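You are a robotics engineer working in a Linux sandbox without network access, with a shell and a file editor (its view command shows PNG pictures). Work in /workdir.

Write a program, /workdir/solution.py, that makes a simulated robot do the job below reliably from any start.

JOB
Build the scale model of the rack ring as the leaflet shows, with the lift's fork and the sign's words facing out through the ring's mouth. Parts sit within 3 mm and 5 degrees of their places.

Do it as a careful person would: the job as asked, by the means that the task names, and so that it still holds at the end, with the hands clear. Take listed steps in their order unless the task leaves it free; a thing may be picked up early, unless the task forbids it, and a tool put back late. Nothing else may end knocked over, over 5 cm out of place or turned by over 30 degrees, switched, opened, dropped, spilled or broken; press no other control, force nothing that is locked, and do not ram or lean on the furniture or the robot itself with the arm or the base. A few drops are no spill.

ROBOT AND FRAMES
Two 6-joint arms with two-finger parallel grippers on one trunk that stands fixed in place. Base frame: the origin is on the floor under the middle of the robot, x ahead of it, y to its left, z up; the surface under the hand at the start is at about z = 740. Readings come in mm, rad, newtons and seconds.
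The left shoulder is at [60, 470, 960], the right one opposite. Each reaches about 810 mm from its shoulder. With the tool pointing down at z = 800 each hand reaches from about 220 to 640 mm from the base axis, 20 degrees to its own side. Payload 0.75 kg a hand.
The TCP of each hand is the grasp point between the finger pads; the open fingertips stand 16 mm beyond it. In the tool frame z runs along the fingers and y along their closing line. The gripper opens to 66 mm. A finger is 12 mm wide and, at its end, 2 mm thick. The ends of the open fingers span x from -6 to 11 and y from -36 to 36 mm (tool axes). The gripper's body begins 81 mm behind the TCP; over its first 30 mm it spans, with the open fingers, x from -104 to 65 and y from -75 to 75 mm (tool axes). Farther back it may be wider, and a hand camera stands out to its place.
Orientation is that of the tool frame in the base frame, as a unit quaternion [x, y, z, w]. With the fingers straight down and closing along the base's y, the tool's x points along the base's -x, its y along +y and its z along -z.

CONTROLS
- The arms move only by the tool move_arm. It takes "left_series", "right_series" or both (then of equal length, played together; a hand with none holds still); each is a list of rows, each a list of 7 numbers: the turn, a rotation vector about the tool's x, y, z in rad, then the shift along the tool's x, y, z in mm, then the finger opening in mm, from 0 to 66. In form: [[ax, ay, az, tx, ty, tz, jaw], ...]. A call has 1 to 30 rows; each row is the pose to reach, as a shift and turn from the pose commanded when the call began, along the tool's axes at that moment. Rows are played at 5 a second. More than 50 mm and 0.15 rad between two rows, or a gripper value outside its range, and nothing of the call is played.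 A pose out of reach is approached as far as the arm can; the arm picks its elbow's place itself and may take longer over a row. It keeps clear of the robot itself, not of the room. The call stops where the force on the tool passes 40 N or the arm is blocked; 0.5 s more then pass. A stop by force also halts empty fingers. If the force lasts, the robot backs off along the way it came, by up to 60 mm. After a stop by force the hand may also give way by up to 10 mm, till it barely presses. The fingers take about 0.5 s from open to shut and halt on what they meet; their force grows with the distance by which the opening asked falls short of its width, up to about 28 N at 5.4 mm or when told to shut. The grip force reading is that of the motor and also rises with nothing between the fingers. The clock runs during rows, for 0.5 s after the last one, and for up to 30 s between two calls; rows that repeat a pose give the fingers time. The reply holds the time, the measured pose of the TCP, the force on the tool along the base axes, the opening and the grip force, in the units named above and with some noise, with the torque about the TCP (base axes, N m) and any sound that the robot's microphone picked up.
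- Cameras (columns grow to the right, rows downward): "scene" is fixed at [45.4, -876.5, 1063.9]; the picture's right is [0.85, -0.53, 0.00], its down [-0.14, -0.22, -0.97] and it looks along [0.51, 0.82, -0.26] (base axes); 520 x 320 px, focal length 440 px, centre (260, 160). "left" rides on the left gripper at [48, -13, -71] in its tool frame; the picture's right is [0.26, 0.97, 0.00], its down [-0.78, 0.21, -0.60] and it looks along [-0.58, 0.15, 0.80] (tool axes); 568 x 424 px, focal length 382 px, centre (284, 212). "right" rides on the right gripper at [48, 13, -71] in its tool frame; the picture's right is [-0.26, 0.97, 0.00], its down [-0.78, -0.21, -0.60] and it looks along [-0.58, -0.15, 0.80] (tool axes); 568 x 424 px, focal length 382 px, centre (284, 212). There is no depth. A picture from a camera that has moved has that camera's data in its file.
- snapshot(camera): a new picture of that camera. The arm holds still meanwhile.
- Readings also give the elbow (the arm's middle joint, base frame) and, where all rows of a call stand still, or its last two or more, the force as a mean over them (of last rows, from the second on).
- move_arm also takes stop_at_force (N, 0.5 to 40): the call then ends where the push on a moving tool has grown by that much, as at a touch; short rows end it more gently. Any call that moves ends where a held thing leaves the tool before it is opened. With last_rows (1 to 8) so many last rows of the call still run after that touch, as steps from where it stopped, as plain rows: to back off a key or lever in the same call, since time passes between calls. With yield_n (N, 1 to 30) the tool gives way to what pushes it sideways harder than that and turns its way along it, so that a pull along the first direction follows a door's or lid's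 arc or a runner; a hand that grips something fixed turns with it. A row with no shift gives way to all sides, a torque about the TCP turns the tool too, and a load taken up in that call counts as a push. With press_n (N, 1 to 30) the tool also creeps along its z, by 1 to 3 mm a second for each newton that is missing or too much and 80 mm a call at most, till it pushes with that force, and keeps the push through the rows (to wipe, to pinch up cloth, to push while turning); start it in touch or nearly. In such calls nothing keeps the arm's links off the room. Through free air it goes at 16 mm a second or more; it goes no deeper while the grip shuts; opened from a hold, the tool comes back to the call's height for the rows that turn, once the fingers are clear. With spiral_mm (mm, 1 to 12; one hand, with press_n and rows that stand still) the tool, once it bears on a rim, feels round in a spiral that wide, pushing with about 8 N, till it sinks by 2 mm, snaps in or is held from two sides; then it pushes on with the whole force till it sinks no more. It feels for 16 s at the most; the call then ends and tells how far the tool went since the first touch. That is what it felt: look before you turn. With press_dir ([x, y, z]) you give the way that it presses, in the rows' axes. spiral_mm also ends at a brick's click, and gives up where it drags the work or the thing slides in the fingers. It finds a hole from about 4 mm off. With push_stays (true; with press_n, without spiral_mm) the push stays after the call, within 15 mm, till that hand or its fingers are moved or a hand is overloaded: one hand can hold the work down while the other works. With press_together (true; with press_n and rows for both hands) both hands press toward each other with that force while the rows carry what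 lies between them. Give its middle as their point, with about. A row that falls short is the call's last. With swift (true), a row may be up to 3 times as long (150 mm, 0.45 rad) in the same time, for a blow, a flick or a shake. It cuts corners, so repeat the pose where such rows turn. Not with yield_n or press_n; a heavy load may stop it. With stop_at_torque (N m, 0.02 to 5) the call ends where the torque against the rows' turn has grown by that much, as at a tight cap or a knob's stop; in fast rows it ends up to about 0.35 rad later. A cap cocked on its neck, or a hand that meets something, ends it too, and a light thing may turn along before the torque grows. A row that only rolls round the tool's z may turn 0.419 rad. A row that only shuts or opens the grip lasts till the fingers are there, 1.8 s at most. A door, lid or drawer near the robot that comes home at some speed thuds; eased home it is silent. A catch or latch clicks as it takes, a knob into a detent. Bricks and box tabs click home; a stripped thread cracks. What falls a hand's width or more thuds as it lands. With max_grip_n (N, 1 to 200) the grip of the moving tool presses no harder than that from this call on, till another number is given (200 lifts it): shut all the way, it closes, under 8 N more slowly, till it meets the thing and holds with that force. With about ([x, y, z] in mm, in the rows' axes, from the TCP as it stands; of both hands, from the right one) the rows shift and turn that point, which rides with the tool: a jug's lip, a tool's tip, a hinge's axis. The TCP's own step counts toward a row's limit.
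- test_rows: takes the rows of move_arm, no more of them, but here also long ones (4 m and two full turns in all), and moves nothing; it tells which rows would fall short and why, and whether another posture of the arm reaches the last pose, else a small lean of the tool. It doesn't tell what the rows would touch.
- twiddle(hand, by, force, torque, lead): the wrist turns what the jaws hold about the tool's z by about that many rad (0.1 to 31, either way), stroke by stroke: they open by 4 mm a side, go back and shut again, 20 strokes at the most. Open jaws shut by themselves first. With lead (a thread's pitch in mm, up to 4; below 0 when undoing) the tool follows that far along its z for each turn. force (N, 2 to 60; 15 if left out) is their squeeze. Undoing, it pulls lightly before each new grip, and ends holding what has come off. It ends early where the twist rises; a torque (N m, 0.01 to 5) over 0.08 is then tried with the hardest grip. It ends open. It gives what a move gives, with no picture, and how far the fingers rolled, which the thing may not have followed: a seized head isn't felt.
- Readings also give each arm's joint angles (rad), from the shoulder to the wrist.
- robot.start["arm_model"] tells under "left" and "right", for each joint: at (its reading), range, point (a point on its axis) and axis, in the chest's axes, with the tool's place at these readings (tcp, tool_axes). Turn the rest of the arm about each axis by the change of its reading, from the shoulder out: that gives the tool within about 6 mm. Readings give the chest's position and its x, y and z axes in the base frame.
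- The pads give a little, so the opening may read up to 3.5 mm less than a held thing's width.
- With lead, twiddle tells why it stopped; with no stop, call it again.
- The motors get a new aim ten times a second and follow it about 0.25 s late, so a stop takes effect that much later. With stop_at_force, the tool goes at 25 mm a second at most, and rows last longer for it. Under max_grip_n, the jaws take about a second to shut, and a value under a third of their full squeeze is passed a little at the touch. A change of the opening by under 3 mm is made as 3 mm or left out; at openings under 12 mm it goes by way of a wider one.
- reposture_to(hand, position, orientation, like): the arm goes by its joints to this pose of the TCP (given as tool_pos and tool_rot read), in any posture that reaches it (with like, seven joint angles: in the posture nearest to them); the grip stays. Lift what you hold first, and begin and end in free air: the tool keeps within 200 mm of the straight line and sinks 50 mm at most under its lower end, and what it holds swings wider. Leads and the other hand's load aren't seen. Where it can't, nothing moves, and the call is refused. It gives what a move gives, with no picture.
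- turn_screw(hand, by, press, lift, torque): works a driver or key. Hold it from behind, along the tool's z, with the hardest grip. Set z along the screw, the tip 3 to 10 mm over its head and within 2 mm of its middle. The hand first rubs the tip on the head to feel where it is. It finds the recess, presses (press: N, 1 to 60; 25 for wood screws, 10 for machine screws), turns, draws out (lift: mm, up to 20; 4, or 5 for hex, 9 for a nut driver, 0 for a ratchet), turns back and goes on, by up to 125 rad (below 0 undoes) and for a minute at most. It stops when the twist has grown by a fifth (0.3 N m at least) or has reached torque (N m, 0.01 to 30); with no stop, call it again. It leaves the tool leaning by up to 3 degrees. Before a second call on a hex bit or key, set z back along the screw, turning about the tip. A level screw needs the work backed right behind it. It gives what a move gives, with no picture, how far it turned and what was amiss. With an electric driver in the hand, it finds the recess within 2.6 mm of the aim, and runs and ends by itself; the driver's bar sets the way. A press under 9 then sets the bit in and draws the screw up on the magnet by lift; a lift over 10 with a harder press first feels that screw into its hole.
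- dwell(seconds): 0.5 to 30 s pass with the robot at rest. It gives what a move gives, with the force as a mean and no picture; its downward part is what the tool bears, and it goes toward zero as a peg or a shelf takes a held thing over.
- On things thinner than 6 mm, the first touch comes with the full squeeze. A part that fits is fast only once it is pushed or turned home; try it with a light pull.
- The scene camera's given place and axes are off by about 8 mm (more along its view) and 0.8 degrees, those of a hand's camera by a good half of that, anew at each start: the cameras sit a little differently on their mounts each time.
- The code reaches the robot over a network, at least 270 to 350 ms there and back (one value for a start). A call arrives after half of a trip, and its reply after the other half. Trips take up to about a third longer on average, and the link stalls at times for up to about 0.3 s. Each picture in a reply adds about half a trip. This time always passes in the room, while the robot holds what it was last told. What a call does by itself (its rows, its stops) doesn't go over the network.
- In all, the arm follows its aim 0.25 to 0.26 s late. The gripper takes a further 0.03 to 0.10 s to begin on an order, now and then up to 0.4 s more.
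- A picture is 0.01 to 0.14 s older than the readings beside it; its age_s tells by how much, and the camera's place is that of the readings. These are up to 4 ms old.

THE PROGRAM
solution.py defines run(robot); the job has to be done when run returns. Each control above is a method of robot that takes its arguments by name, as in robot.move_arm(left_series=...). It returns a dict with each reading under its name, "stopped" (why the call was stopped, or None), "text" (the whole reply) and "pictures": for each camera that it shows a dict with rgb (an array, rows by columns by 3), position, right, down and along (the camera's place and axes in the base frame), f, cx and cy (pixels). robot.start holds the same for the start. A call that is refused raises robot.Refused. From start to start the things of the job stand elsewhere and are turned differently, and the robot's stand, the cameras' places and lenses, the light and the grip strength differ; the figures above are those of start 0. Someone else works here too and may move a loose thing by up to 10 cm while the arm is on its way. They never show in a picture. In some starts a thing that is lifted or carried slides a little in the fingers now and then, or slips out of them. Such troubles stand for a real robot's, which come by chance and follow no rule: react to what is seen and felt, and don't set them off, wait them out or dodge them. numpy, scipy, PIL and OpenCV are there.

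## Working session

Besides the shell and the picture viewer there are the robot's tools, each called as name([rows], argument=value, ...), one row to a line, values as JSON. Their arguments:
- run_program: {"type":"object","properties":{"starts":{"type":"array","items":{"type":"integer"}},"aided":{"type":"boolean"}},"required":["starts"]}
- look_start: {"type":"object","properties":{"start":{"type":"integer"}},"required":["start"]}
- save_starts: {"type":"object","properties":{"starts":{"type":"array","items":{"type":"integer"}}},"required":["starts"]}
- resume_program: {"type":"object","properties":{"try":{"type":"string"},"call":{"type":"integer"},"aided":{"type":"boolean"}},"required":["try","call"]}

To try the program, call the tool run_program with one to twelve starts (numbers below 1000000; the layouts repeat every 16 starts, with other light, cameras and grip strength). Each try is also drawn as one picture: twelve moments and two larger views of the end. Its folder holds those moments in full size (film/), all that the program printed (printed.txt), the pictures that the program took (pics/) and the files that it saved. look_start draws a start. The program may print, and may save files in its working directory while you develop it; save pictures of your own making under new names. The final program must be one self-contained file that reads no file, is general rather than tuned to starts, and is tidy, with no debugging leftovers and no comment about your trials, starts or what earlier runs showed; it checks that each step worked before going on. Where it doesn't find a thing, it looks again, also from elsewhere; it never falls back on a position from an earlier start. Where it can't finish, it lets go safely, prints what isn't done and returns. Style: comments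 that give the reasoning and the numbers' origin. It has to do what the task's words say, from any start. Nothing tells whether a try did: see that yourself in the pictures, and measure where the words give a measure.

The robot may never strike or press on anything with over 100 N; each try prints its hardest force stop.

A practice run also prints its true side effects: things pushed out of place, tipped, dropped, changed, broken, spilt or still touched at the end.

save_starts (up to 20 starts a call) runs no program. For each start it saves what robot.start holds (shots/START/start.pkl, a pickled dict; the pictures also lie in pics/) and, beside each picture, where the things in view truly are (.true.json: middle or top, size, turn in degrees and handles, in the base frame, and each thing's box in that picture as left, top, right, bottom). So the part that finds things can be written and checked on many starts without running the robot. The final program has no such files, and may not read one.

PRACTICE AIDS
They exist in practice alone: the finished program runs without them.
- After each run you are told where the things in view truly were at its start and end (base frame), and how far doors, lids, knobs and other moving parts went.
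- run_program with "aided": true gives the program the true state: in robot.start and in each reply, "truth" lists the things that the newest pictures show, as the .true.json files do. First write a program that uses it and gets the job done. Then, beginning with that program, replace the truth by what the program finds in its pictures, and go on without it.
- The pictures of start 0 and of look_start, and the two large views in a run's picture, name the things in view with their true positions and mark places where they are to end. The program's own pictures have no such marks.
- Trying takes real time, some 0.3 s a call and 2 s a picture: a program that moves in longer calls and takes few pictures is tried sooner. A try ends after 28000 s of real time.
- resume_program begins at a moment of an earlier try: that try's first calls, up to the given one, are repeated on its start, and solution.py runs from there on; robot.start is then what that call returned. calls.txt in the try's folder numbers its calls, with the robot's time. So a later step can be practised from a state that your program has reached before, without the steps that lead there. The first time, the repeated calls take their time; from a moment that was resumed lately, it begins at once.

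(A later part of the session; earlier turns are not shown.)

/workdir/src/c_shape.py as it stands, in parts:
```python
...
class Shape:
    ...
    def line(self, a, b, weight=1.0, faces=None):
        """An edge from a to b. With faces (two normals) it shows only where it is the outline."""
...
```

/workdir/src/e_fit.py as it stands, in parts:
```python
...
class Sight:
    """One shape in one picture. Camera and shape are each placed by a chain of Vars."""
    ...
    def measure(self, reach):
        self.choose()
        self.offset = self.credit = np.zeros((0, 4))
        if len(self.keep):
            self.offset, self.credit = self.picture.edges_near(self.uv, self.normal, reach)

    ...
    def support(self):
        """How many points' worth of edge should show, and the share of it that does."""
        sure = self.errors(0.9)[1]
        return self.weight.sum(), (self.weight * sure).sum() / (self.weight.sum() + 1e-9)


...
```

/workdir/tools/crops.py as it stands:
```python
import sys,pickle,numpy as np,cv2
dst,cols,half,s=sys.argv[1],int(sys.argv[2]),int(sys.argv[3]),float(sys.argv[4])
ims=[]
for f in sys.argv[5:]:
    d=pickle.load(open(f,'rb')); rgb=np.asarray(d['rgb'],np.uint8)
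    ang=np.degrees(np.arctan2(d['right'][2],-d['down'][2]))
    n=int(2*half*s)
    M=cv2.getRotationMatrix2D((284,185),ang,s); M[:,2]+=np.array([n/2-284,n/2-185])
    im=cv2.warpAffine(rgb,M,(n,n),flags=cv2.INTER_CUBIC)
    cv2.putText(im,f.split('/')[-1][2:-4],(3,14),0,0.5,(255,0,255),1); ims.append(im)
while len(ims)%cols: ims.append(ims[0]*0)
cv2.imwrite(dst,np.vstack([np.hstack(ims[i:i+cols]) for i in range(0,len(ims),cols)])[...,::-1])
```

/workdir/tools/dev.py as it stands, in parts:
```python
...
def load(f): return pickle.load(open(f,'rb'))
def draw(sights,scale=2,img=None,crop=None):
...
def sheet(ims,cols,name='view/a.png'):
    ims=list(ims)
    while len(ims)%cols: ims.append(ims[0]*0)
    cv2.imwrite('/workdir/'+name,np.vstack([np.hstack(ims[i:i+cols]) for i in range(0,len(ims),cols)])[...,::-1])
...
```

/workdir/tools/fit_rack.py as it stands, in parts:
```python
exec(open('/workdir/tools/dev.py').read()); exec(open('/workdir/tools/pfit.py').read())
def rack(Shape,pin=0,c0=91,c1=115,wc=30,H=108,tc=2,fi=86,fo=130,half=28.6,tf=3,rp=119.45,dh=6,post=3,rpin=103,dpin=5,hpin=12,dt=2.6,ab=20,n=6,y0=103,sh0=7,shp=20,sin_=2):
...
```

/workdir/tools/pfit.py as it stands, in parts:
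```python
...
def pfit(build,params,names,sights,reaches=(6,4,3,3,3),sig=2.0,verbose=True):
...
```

View /workdir/view/a.png

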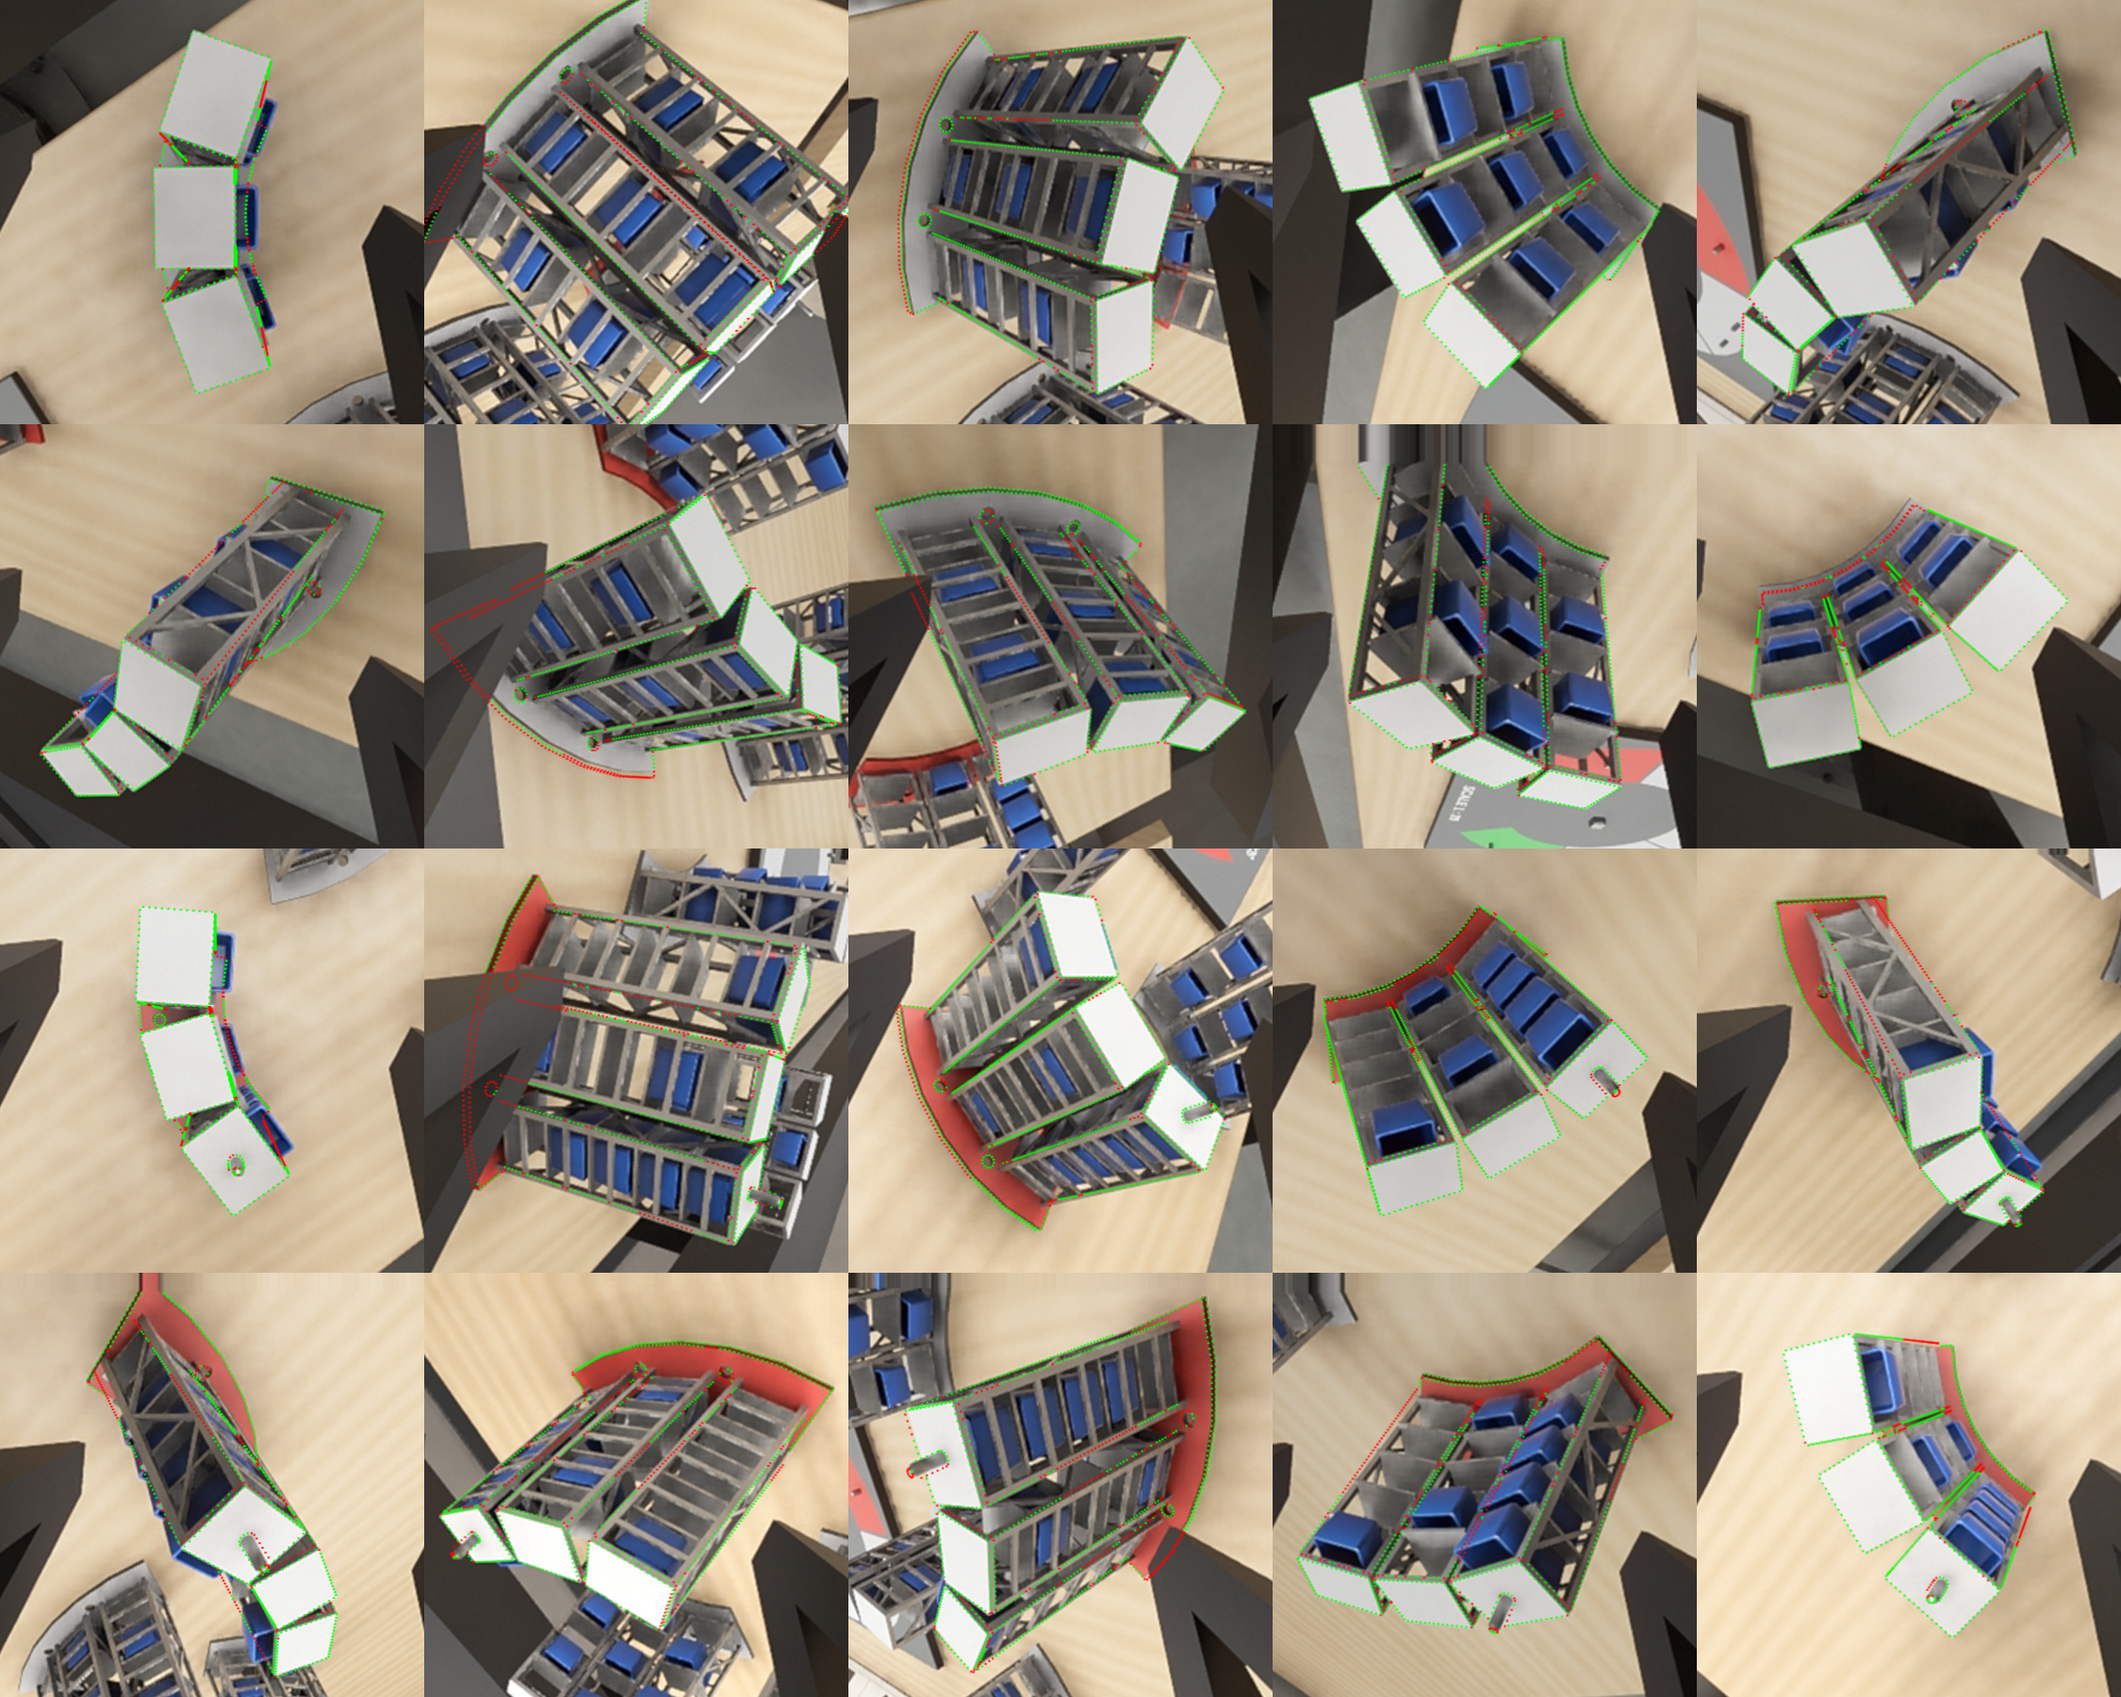

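```bash
cd /workdir; cat > tools/fit_rack2.py <<'E'
__name__='x'; exec(open('/workdir/tools/fit_rack.py').read())
D=load('data/racks.pkl')
P=dict(c0=91,c1=115,wc=30,H=108,tc=2,fi=86,fo=130,half=28.6,tf=3,rp=119.45,dh=6,rpin=103,dpin=5,hpin=12,dt=2.6,ab=20,n=6)
for tags,pin in ((('rackA','rackB'),0),(('red',),1)):
    S=[Sight(p,[Var(C,(2*DEG,5))],None,[Var(T)]) for t in tags for p,C,T in D[t]]
    for n in (6,5,8) if not pin else (6,):
        P['n']=n
        b=lambda Sh,**k: rack(Sh,pin=pin,**k)
        Q=pfit(b,P,['c0','c1','wc','tc','fi','fo','half','tf','rp','dh']+(['rpin','dpin','dt','hpin'] if pin else []),S,reaches=(8,6,4,3,3))
        for s in S: s.shape=b(Shape,**Q); s.measure(3)
        print(n,np.mean([s.support()[1] for s in S]))
        if n==6: P=Q
sheet([draw([s],2.5,crop=750) for s in (S[2],S[3],S[7],S[8])],2)
E
time python tools/fit_rack2.py
```

```text
c0=94.61(0.06), c1=119.47(0.07), wc=31.12(0.02), tc=-0.00(0.01), fi=84.84(0.06), fo=130.62(0.08), half=29.41(0.01), tf=0.13(0.04), rp=121.37(0.09), dh=5.73(0.07)
6 0.754046464156892
c0=94.60(0.06), c1=119.42(0.07), wc=31.11(0.02), tc=-0.00(0.01), fi=84.92(0.06), fo=130.73(0.08), half=29.51(0.01), tf=0.11(0.04), rp=121.26(0.09), dh=5.67(0.07)
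5 0.7539597589817916
c0=94.53(0.06), c1=119.31(0.07), wc=31.07(0.02), tc=-0.00(0.01), fi=84.55(0.06), fo=130.28(0.07), half=29.49(0.01), tf=0.08(0.04), rp=121.19(0.09), dh=5.61(0.07)
8 0.7537615687189528
c0=93.91(0.08), c1=118.61(0.09), wc=30.88(0.03), tc=0.00(0.02), fi=84.63(0.08), fo=130.20(0.11), half=29.52(0.02), tf=0.10(0.05), rp=119.79(0.13), dh=5.64(0.11), rpin=106.29(0.09), dpin=3.77(0.04), dt=1.25(0.17), hpin=12.32(0.09)
6 0.7681969304751233
real	0m17.496s
user	0m22.463s
sys	0m0.589s
```

View /workdir/view/a.png

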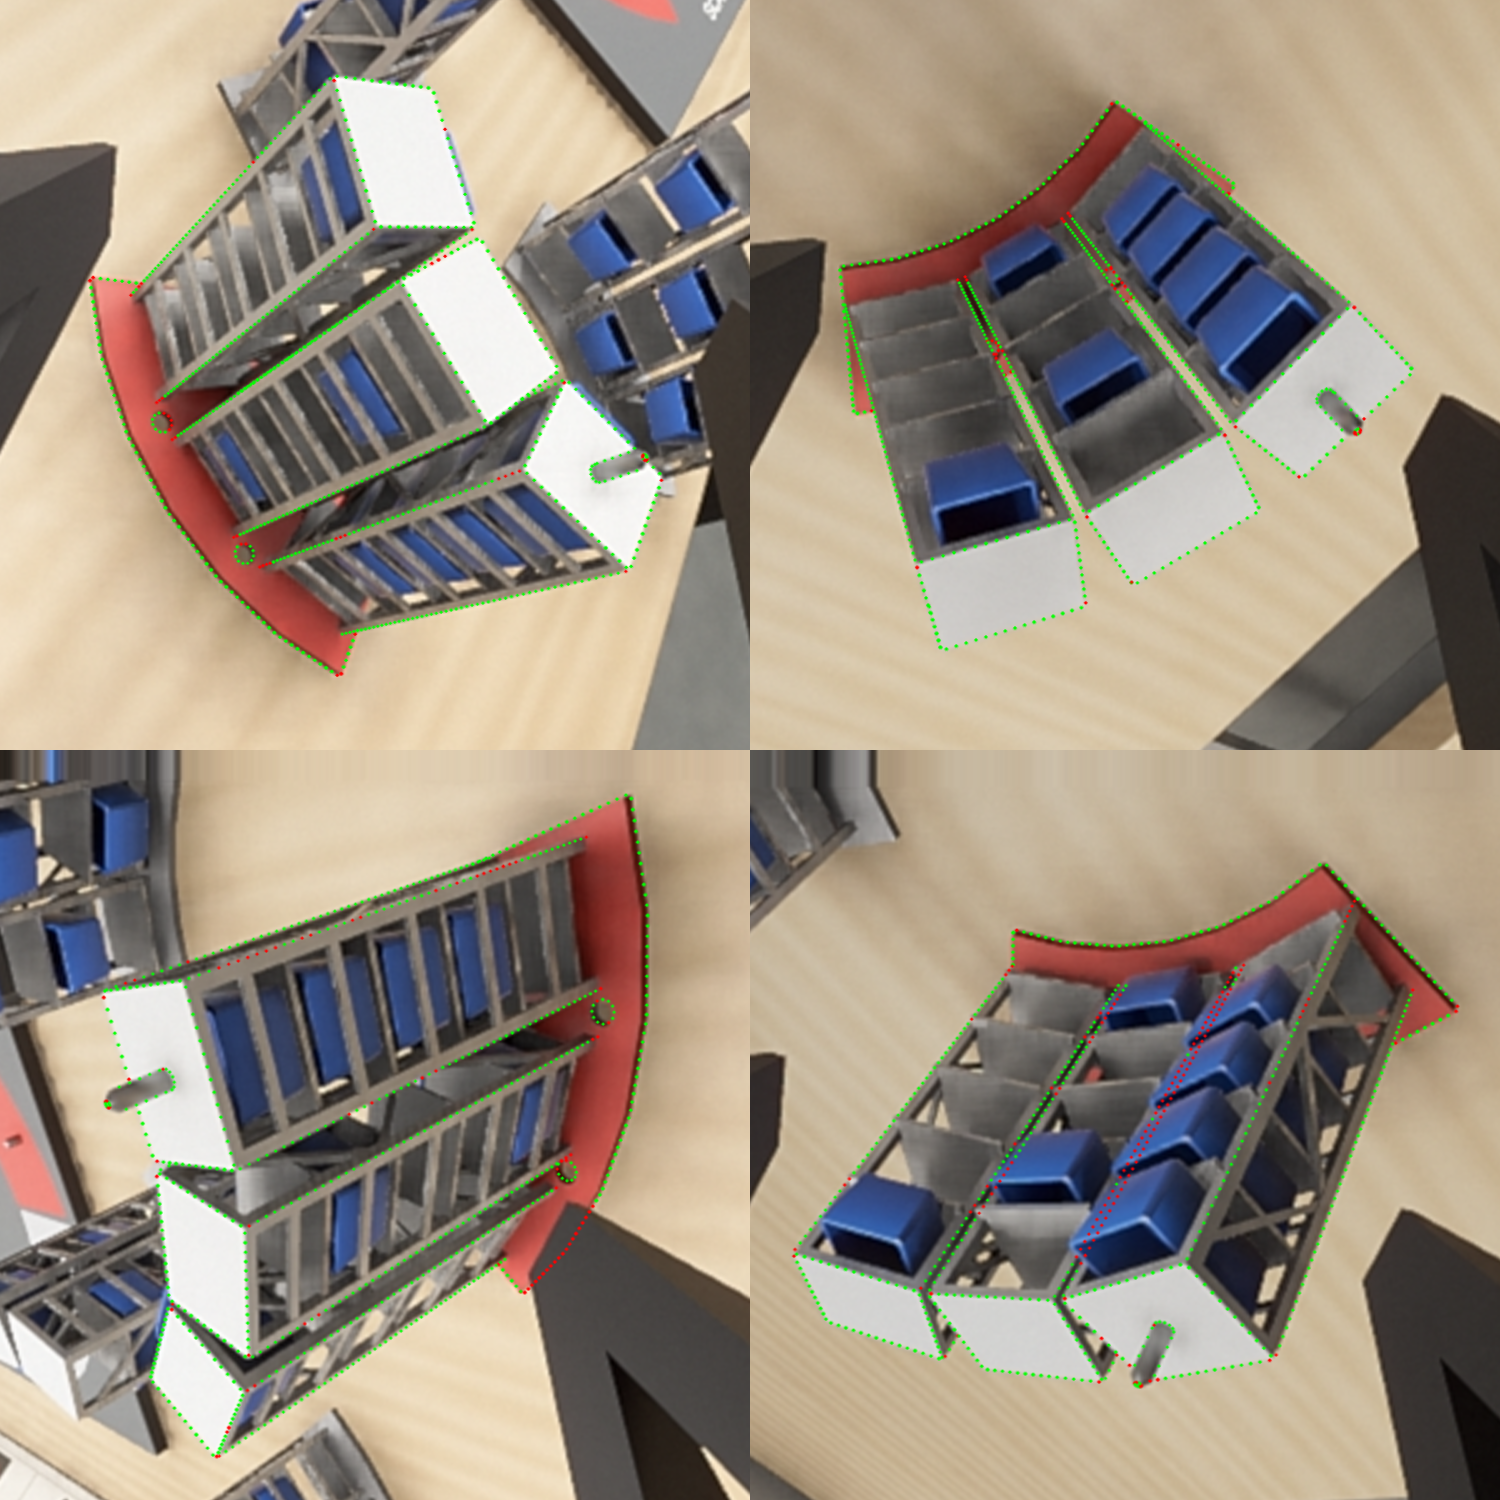

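```bash
cd /workdir; cat > tools/fit_rack2.py <<'E'
__name__='x'; exec(open('/workdir/tools/fit_rack.py').read())
D=load('data/racks.pkl')
for tf in (2.5,3,4):
  P=dict(c0=93,c1=117.5,wc=30.5,H=108,tc=2,fi=84,fo=129,half=29.4,tf=tf,rp=119.45,dh=5.7,rpin=105.3,dpin=4,hpin=12,dt=1.5,ab=20,n=6)
  for tags,pin in ((('rackA','rackB'),0),(('red',),1)):
    S=[Sight(p,[Var(C,(2*DEG,5))],None,[Var(T)]) for t in tags for p,C,T in D[t]]
    b=lambda Sh,**k: rack(Sh,pin=pin,**k)
    N=['c0','c1','wc','fi','fo','half','rp','dh']+(['rpin','dpin','dt','hpin'] if pin else [])
    Q=pfit(b,P,N,S,reaches=(8,6,4,3),verbose=False)
    Q=pfit(b,Q,N+['tf','tc'],S,reaches=(2,2,2))
    for s in S: s.shape=b(Shape,**Q); s.measure(3)
    print(tf,np.mean([s.support()[1] for s in S]))
E
time python tools/fit_rack2.py
```

```text
c0=92.74(0.07), c1=117.12(0.08), wc=30.52(0.02), fi=83.70(0.07), fo=128.11(0.09), half=29.38(0.02), rp=119.01(0.10), dh=5.57(0.07), tf=2.82(0.05), tc=2.56(0.02)
2.5 0.7431708610265316
c0=92.93(0.09), c1=117.36(0.11), wc=30.54(0.03), fi=83.94(0.10), fo=128.30(0.13), half=29.32(0.02), rp=119.04(0.14), dh=5.54(0.10), rpin=105.18(0.11), dpin=3.73(0.04), dt=1.36(0.16), hpin=12.26(0.08), tf=2.40(0.07), tc=2.62(0.03)
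2.5 0.760585438821853
c0=92.73(0.06), c1=117.10(0.08), wc=30.51(0.02), fi=83.69(0.07), fo=128.09(0.09), half=29.38(0.02), rp=119.00(0.10), dh=5.56(0.07), tf=2.83(0.05), tc=2.56(0.02)
3 0.7432466749400021
c0=92.88(0.09), c1=117.32(0.11), wc=30.53(0.03), fi=84.00(0.10), fo=128.33(0.13), half=29.32(0.02), rp=119.02(0.14), dh=5.49(0.10), rpin=105.13(0.10), dpin=3.73(0.04), dt=1.36(0.16), hpin=12.25(0.08), tf=2.42(0.07), tc=2.63(0.03)
3 0.759172820501768
c0=92.72(0.06), c1=117.09(0.08), wc=30.51(0.02), fi=83.70(0.07), fo=128.08(0.09), half=29.38(0.02), rp=118.99(0.10), dh=5.57(0.07), tf=2.85(0.05), tc=2.56(0.02)
4 0.74341787135666
c0=92.89(0.09), c1=117.34(0.11), wc=30.53(0.03), fi=83.96(0.10), fo=128.33(0.13), half=29.33(0.02), rp=118.99(0.14), dh=5.53(0.10), rpin=105.15(0.11), dpin=3.73(0.04), dt=1.36(0.16), hpin=12.26(0.08), tf=2.36(0.07), tc=2.63(0.03)
4 0.7609813858961468
real	0m27.537s
user	0m36.171s
sys	0m0.723s
```

```bash
cd /workdir; R=runs/004_start9; python tools/crops.py view/a.png 4 75 3.2 $R/v_r006*.pkl $R/v_r007*.pkl $R/v_r011*.pkl $R/v_r013*.pkl $R/v_r014*.pkl $R/v_r015*.pkl $R/v_r016*.pkl $R/v_r017*.pkl $R/v_r019*.pkl $R/v_r020*.pkl $R/v_r029*.pkl $R/v_r031*.pkl; python tools/crops.py view/b.png 3 150 2 $R/v_r022*.pkl $R/v_r026*.pkl $R/v_r028*.pkl $R/v_r035*.pkl $R/v_r037*.pkl $R/v_r041*.pkl
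```

```text
(no output)
```

View /workdir/view/a.png

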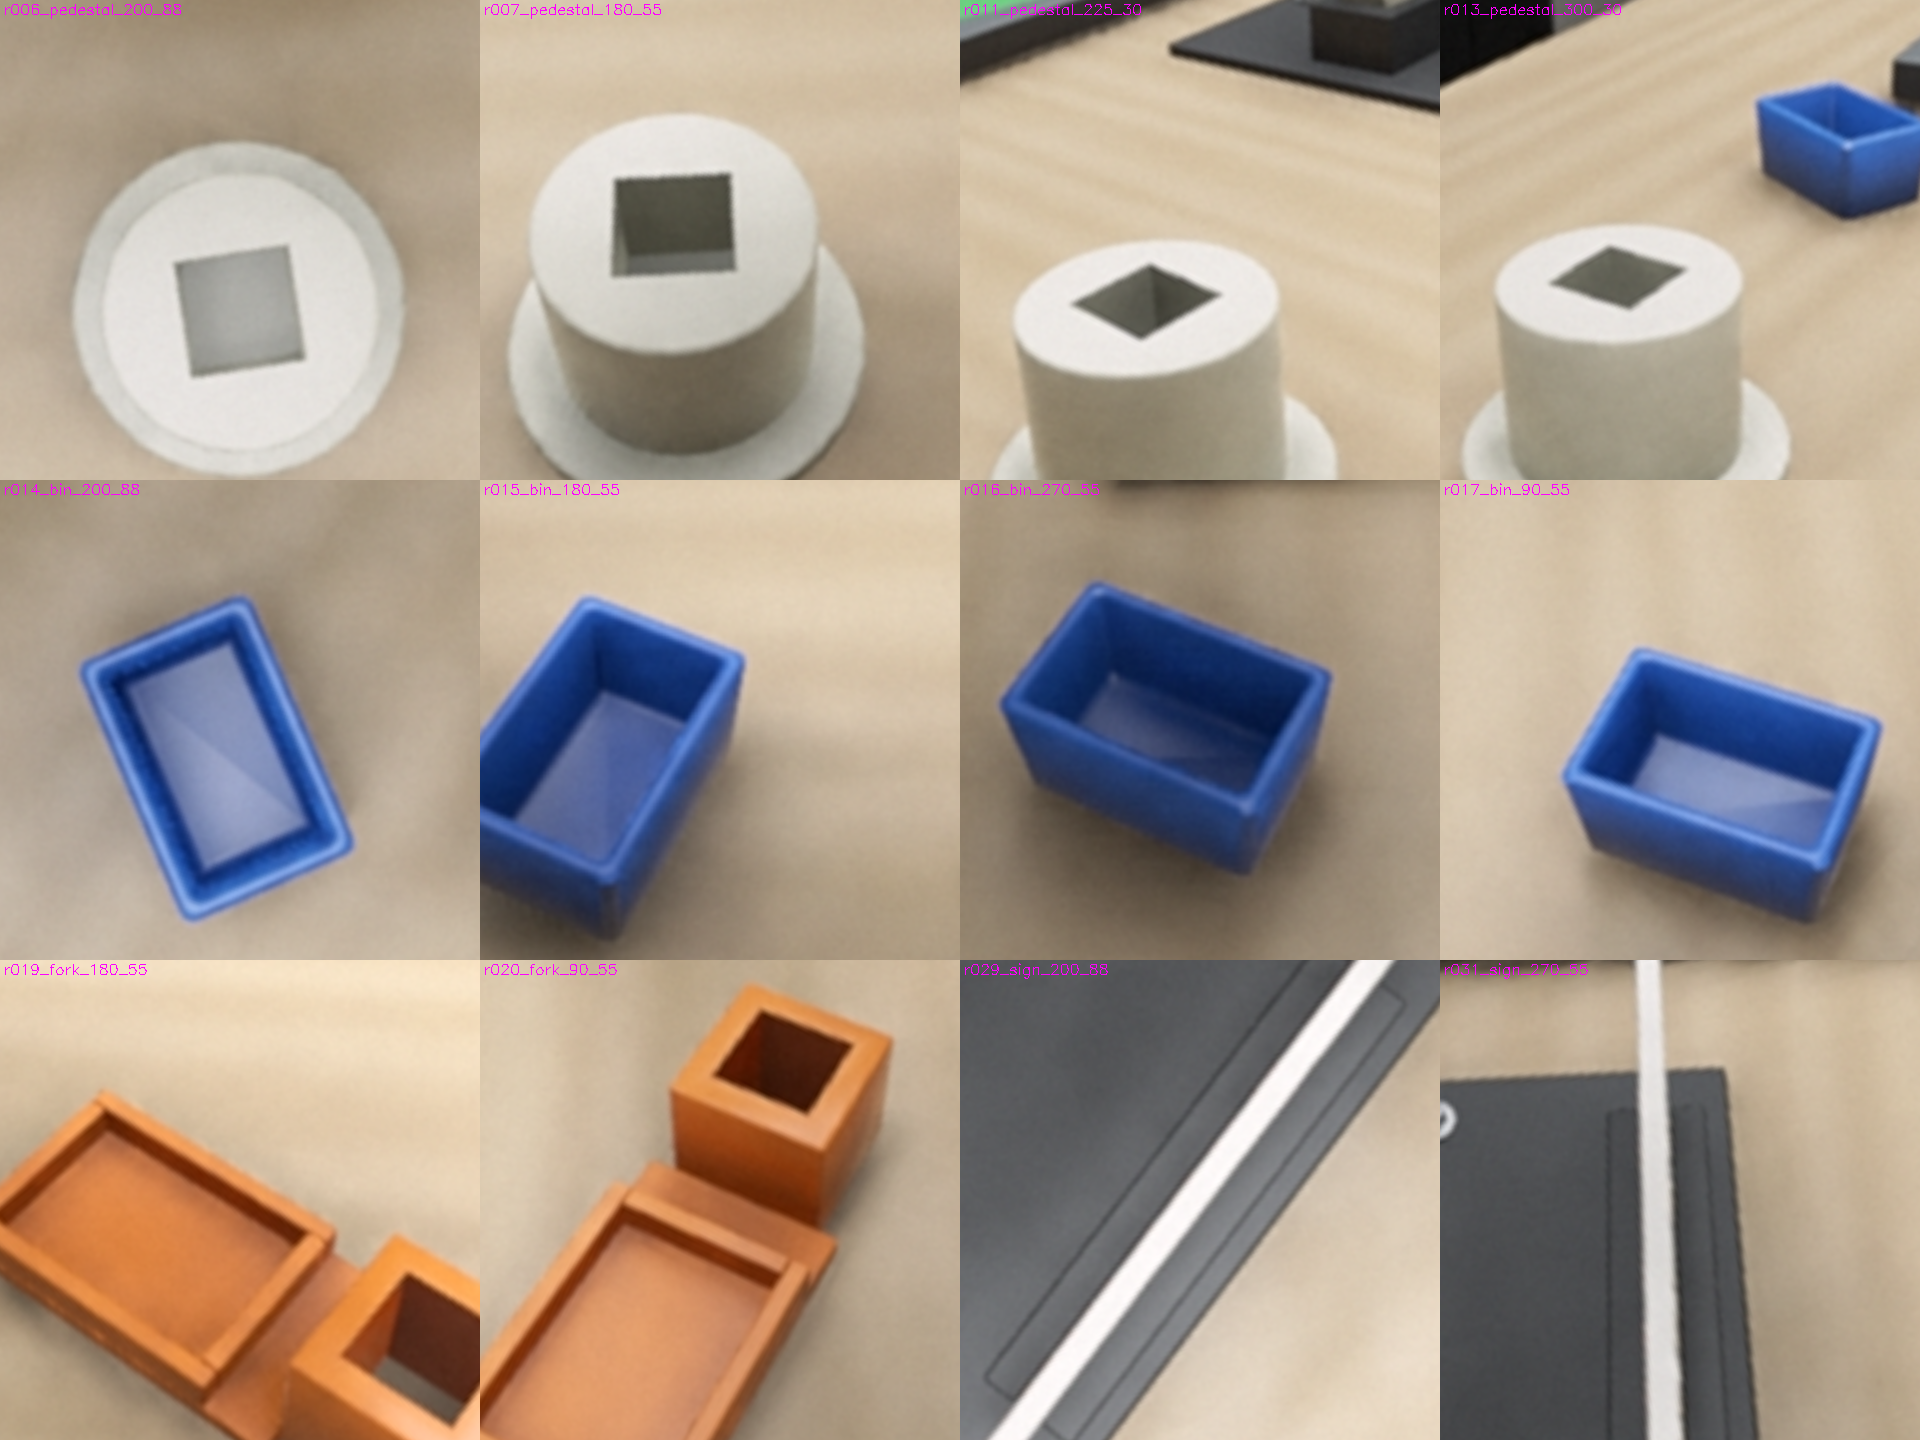

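View /workdir/view/b.png

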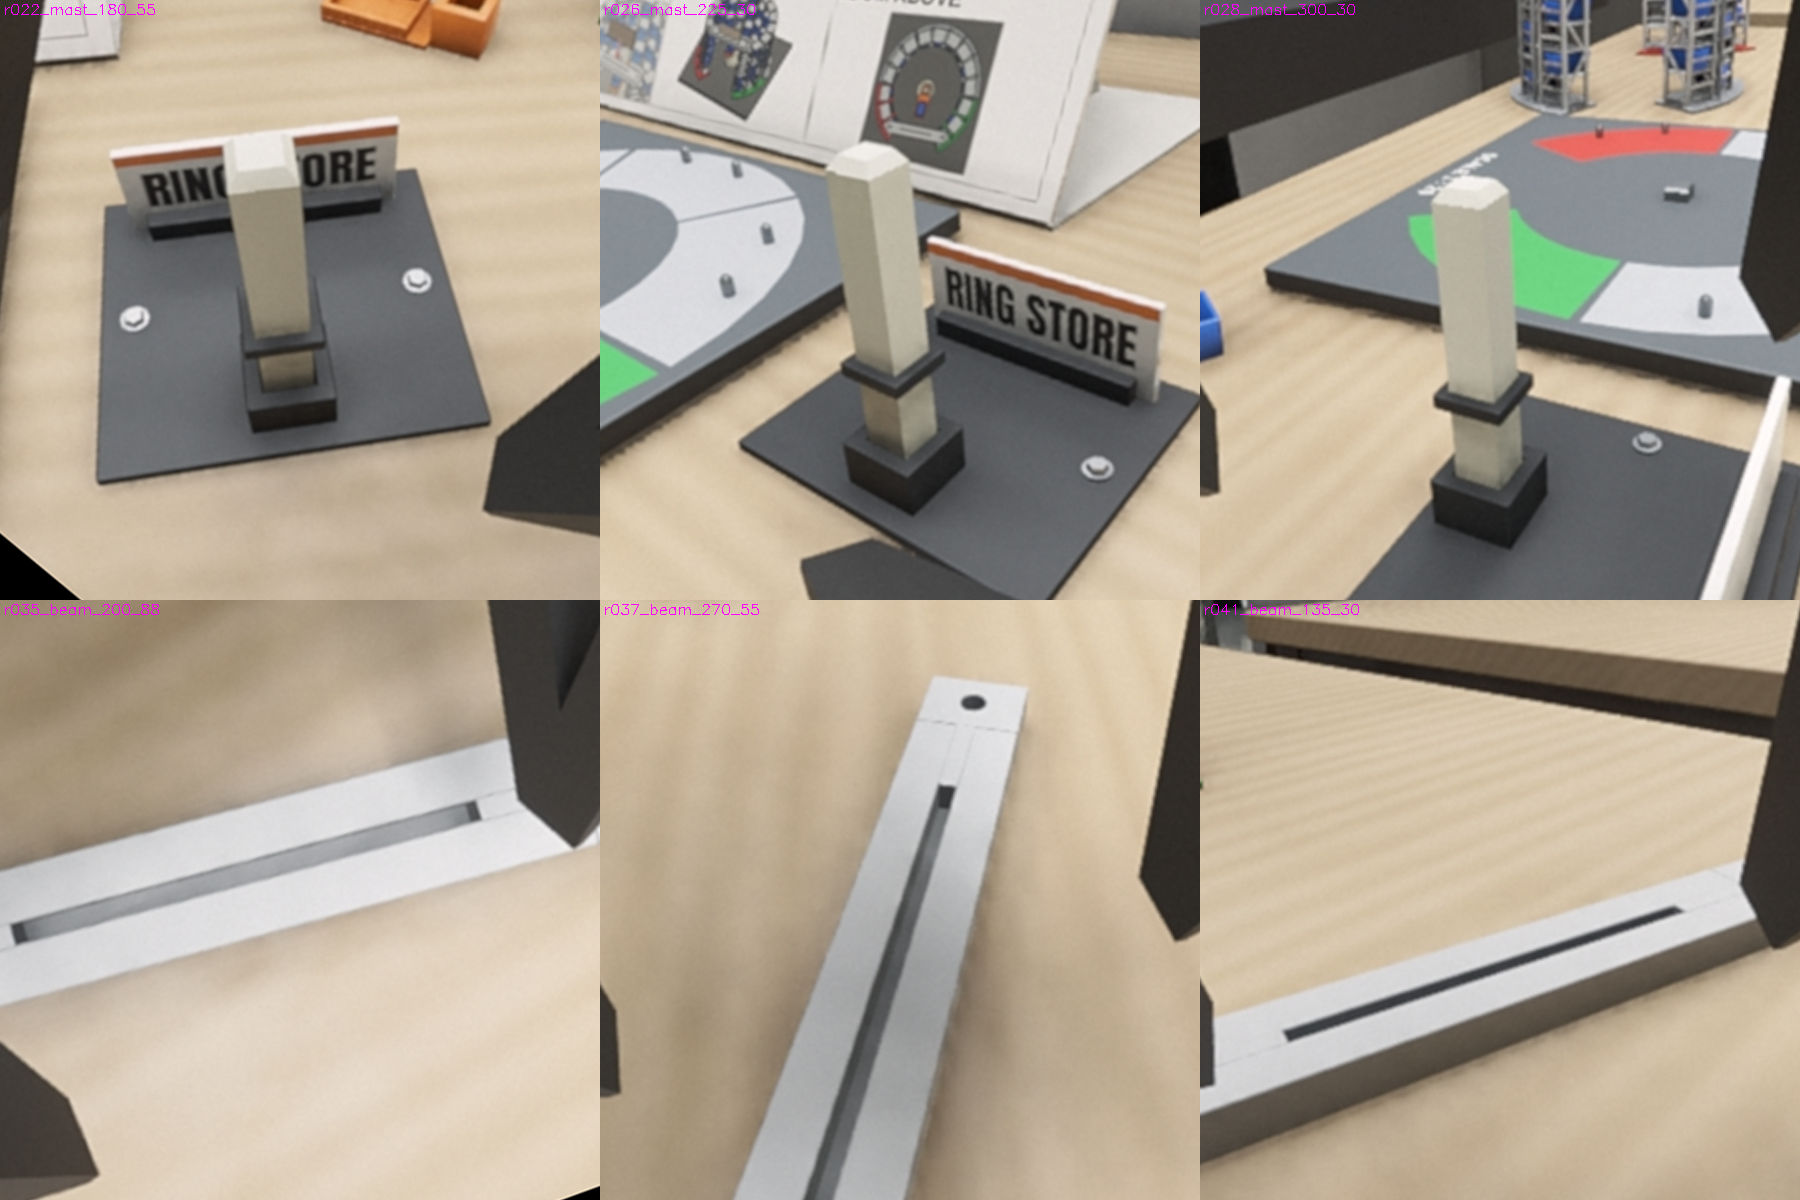

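```bash
cd /workdir; python - <<'E'
exec(open('/workdir/tools/dev.py').read())
ims=[]
for j in (66,45,25,8):
    d=load(glob.glob(f'runs/006_start6/v_l*_jaw{j}.pkl')[0]); print(d['read']['left_width'],d['f'],d['cx'],d['cy'])
    im=(255*(np.asarray(d['rgb'])/255.)**0.55).astype(np.uint8); im=cv2.resize(im,None,fx=1.6,fy=1.6,interpolation=cv2.INTER_CUBIC)
    for u in range(0,568,50): cv2.putText(im,str(u),(int(u*1.6),10),0,0.35,(255,0,0)); cv2.line(im,(int(u*1.6),0),(int(u*1.6),5),(255,0,0))
    for v in range(0,424,50): cv2.putText(im,str(v),(0,int(v*1.6)),0,0.35,(255,0,0))
    ims.append(im)
sheet(ims,2)
ims=[]
for f in sorted(glob.glob('runs/005_start6/v_r00[3-8]*.pkl')):
    d=load(f); ims.append((255*(np.asarray(d['rgb'])/255.)**0.55).astype(np.uint8))
sheet(ims,3,'view/b.png')
E
```

```text
66.0 381.9 284.0 212.0
45.0 381.9 284.0 212.0
25.0 381.9 284.0 212.0
8.0 381.9 284.0 212.0
```

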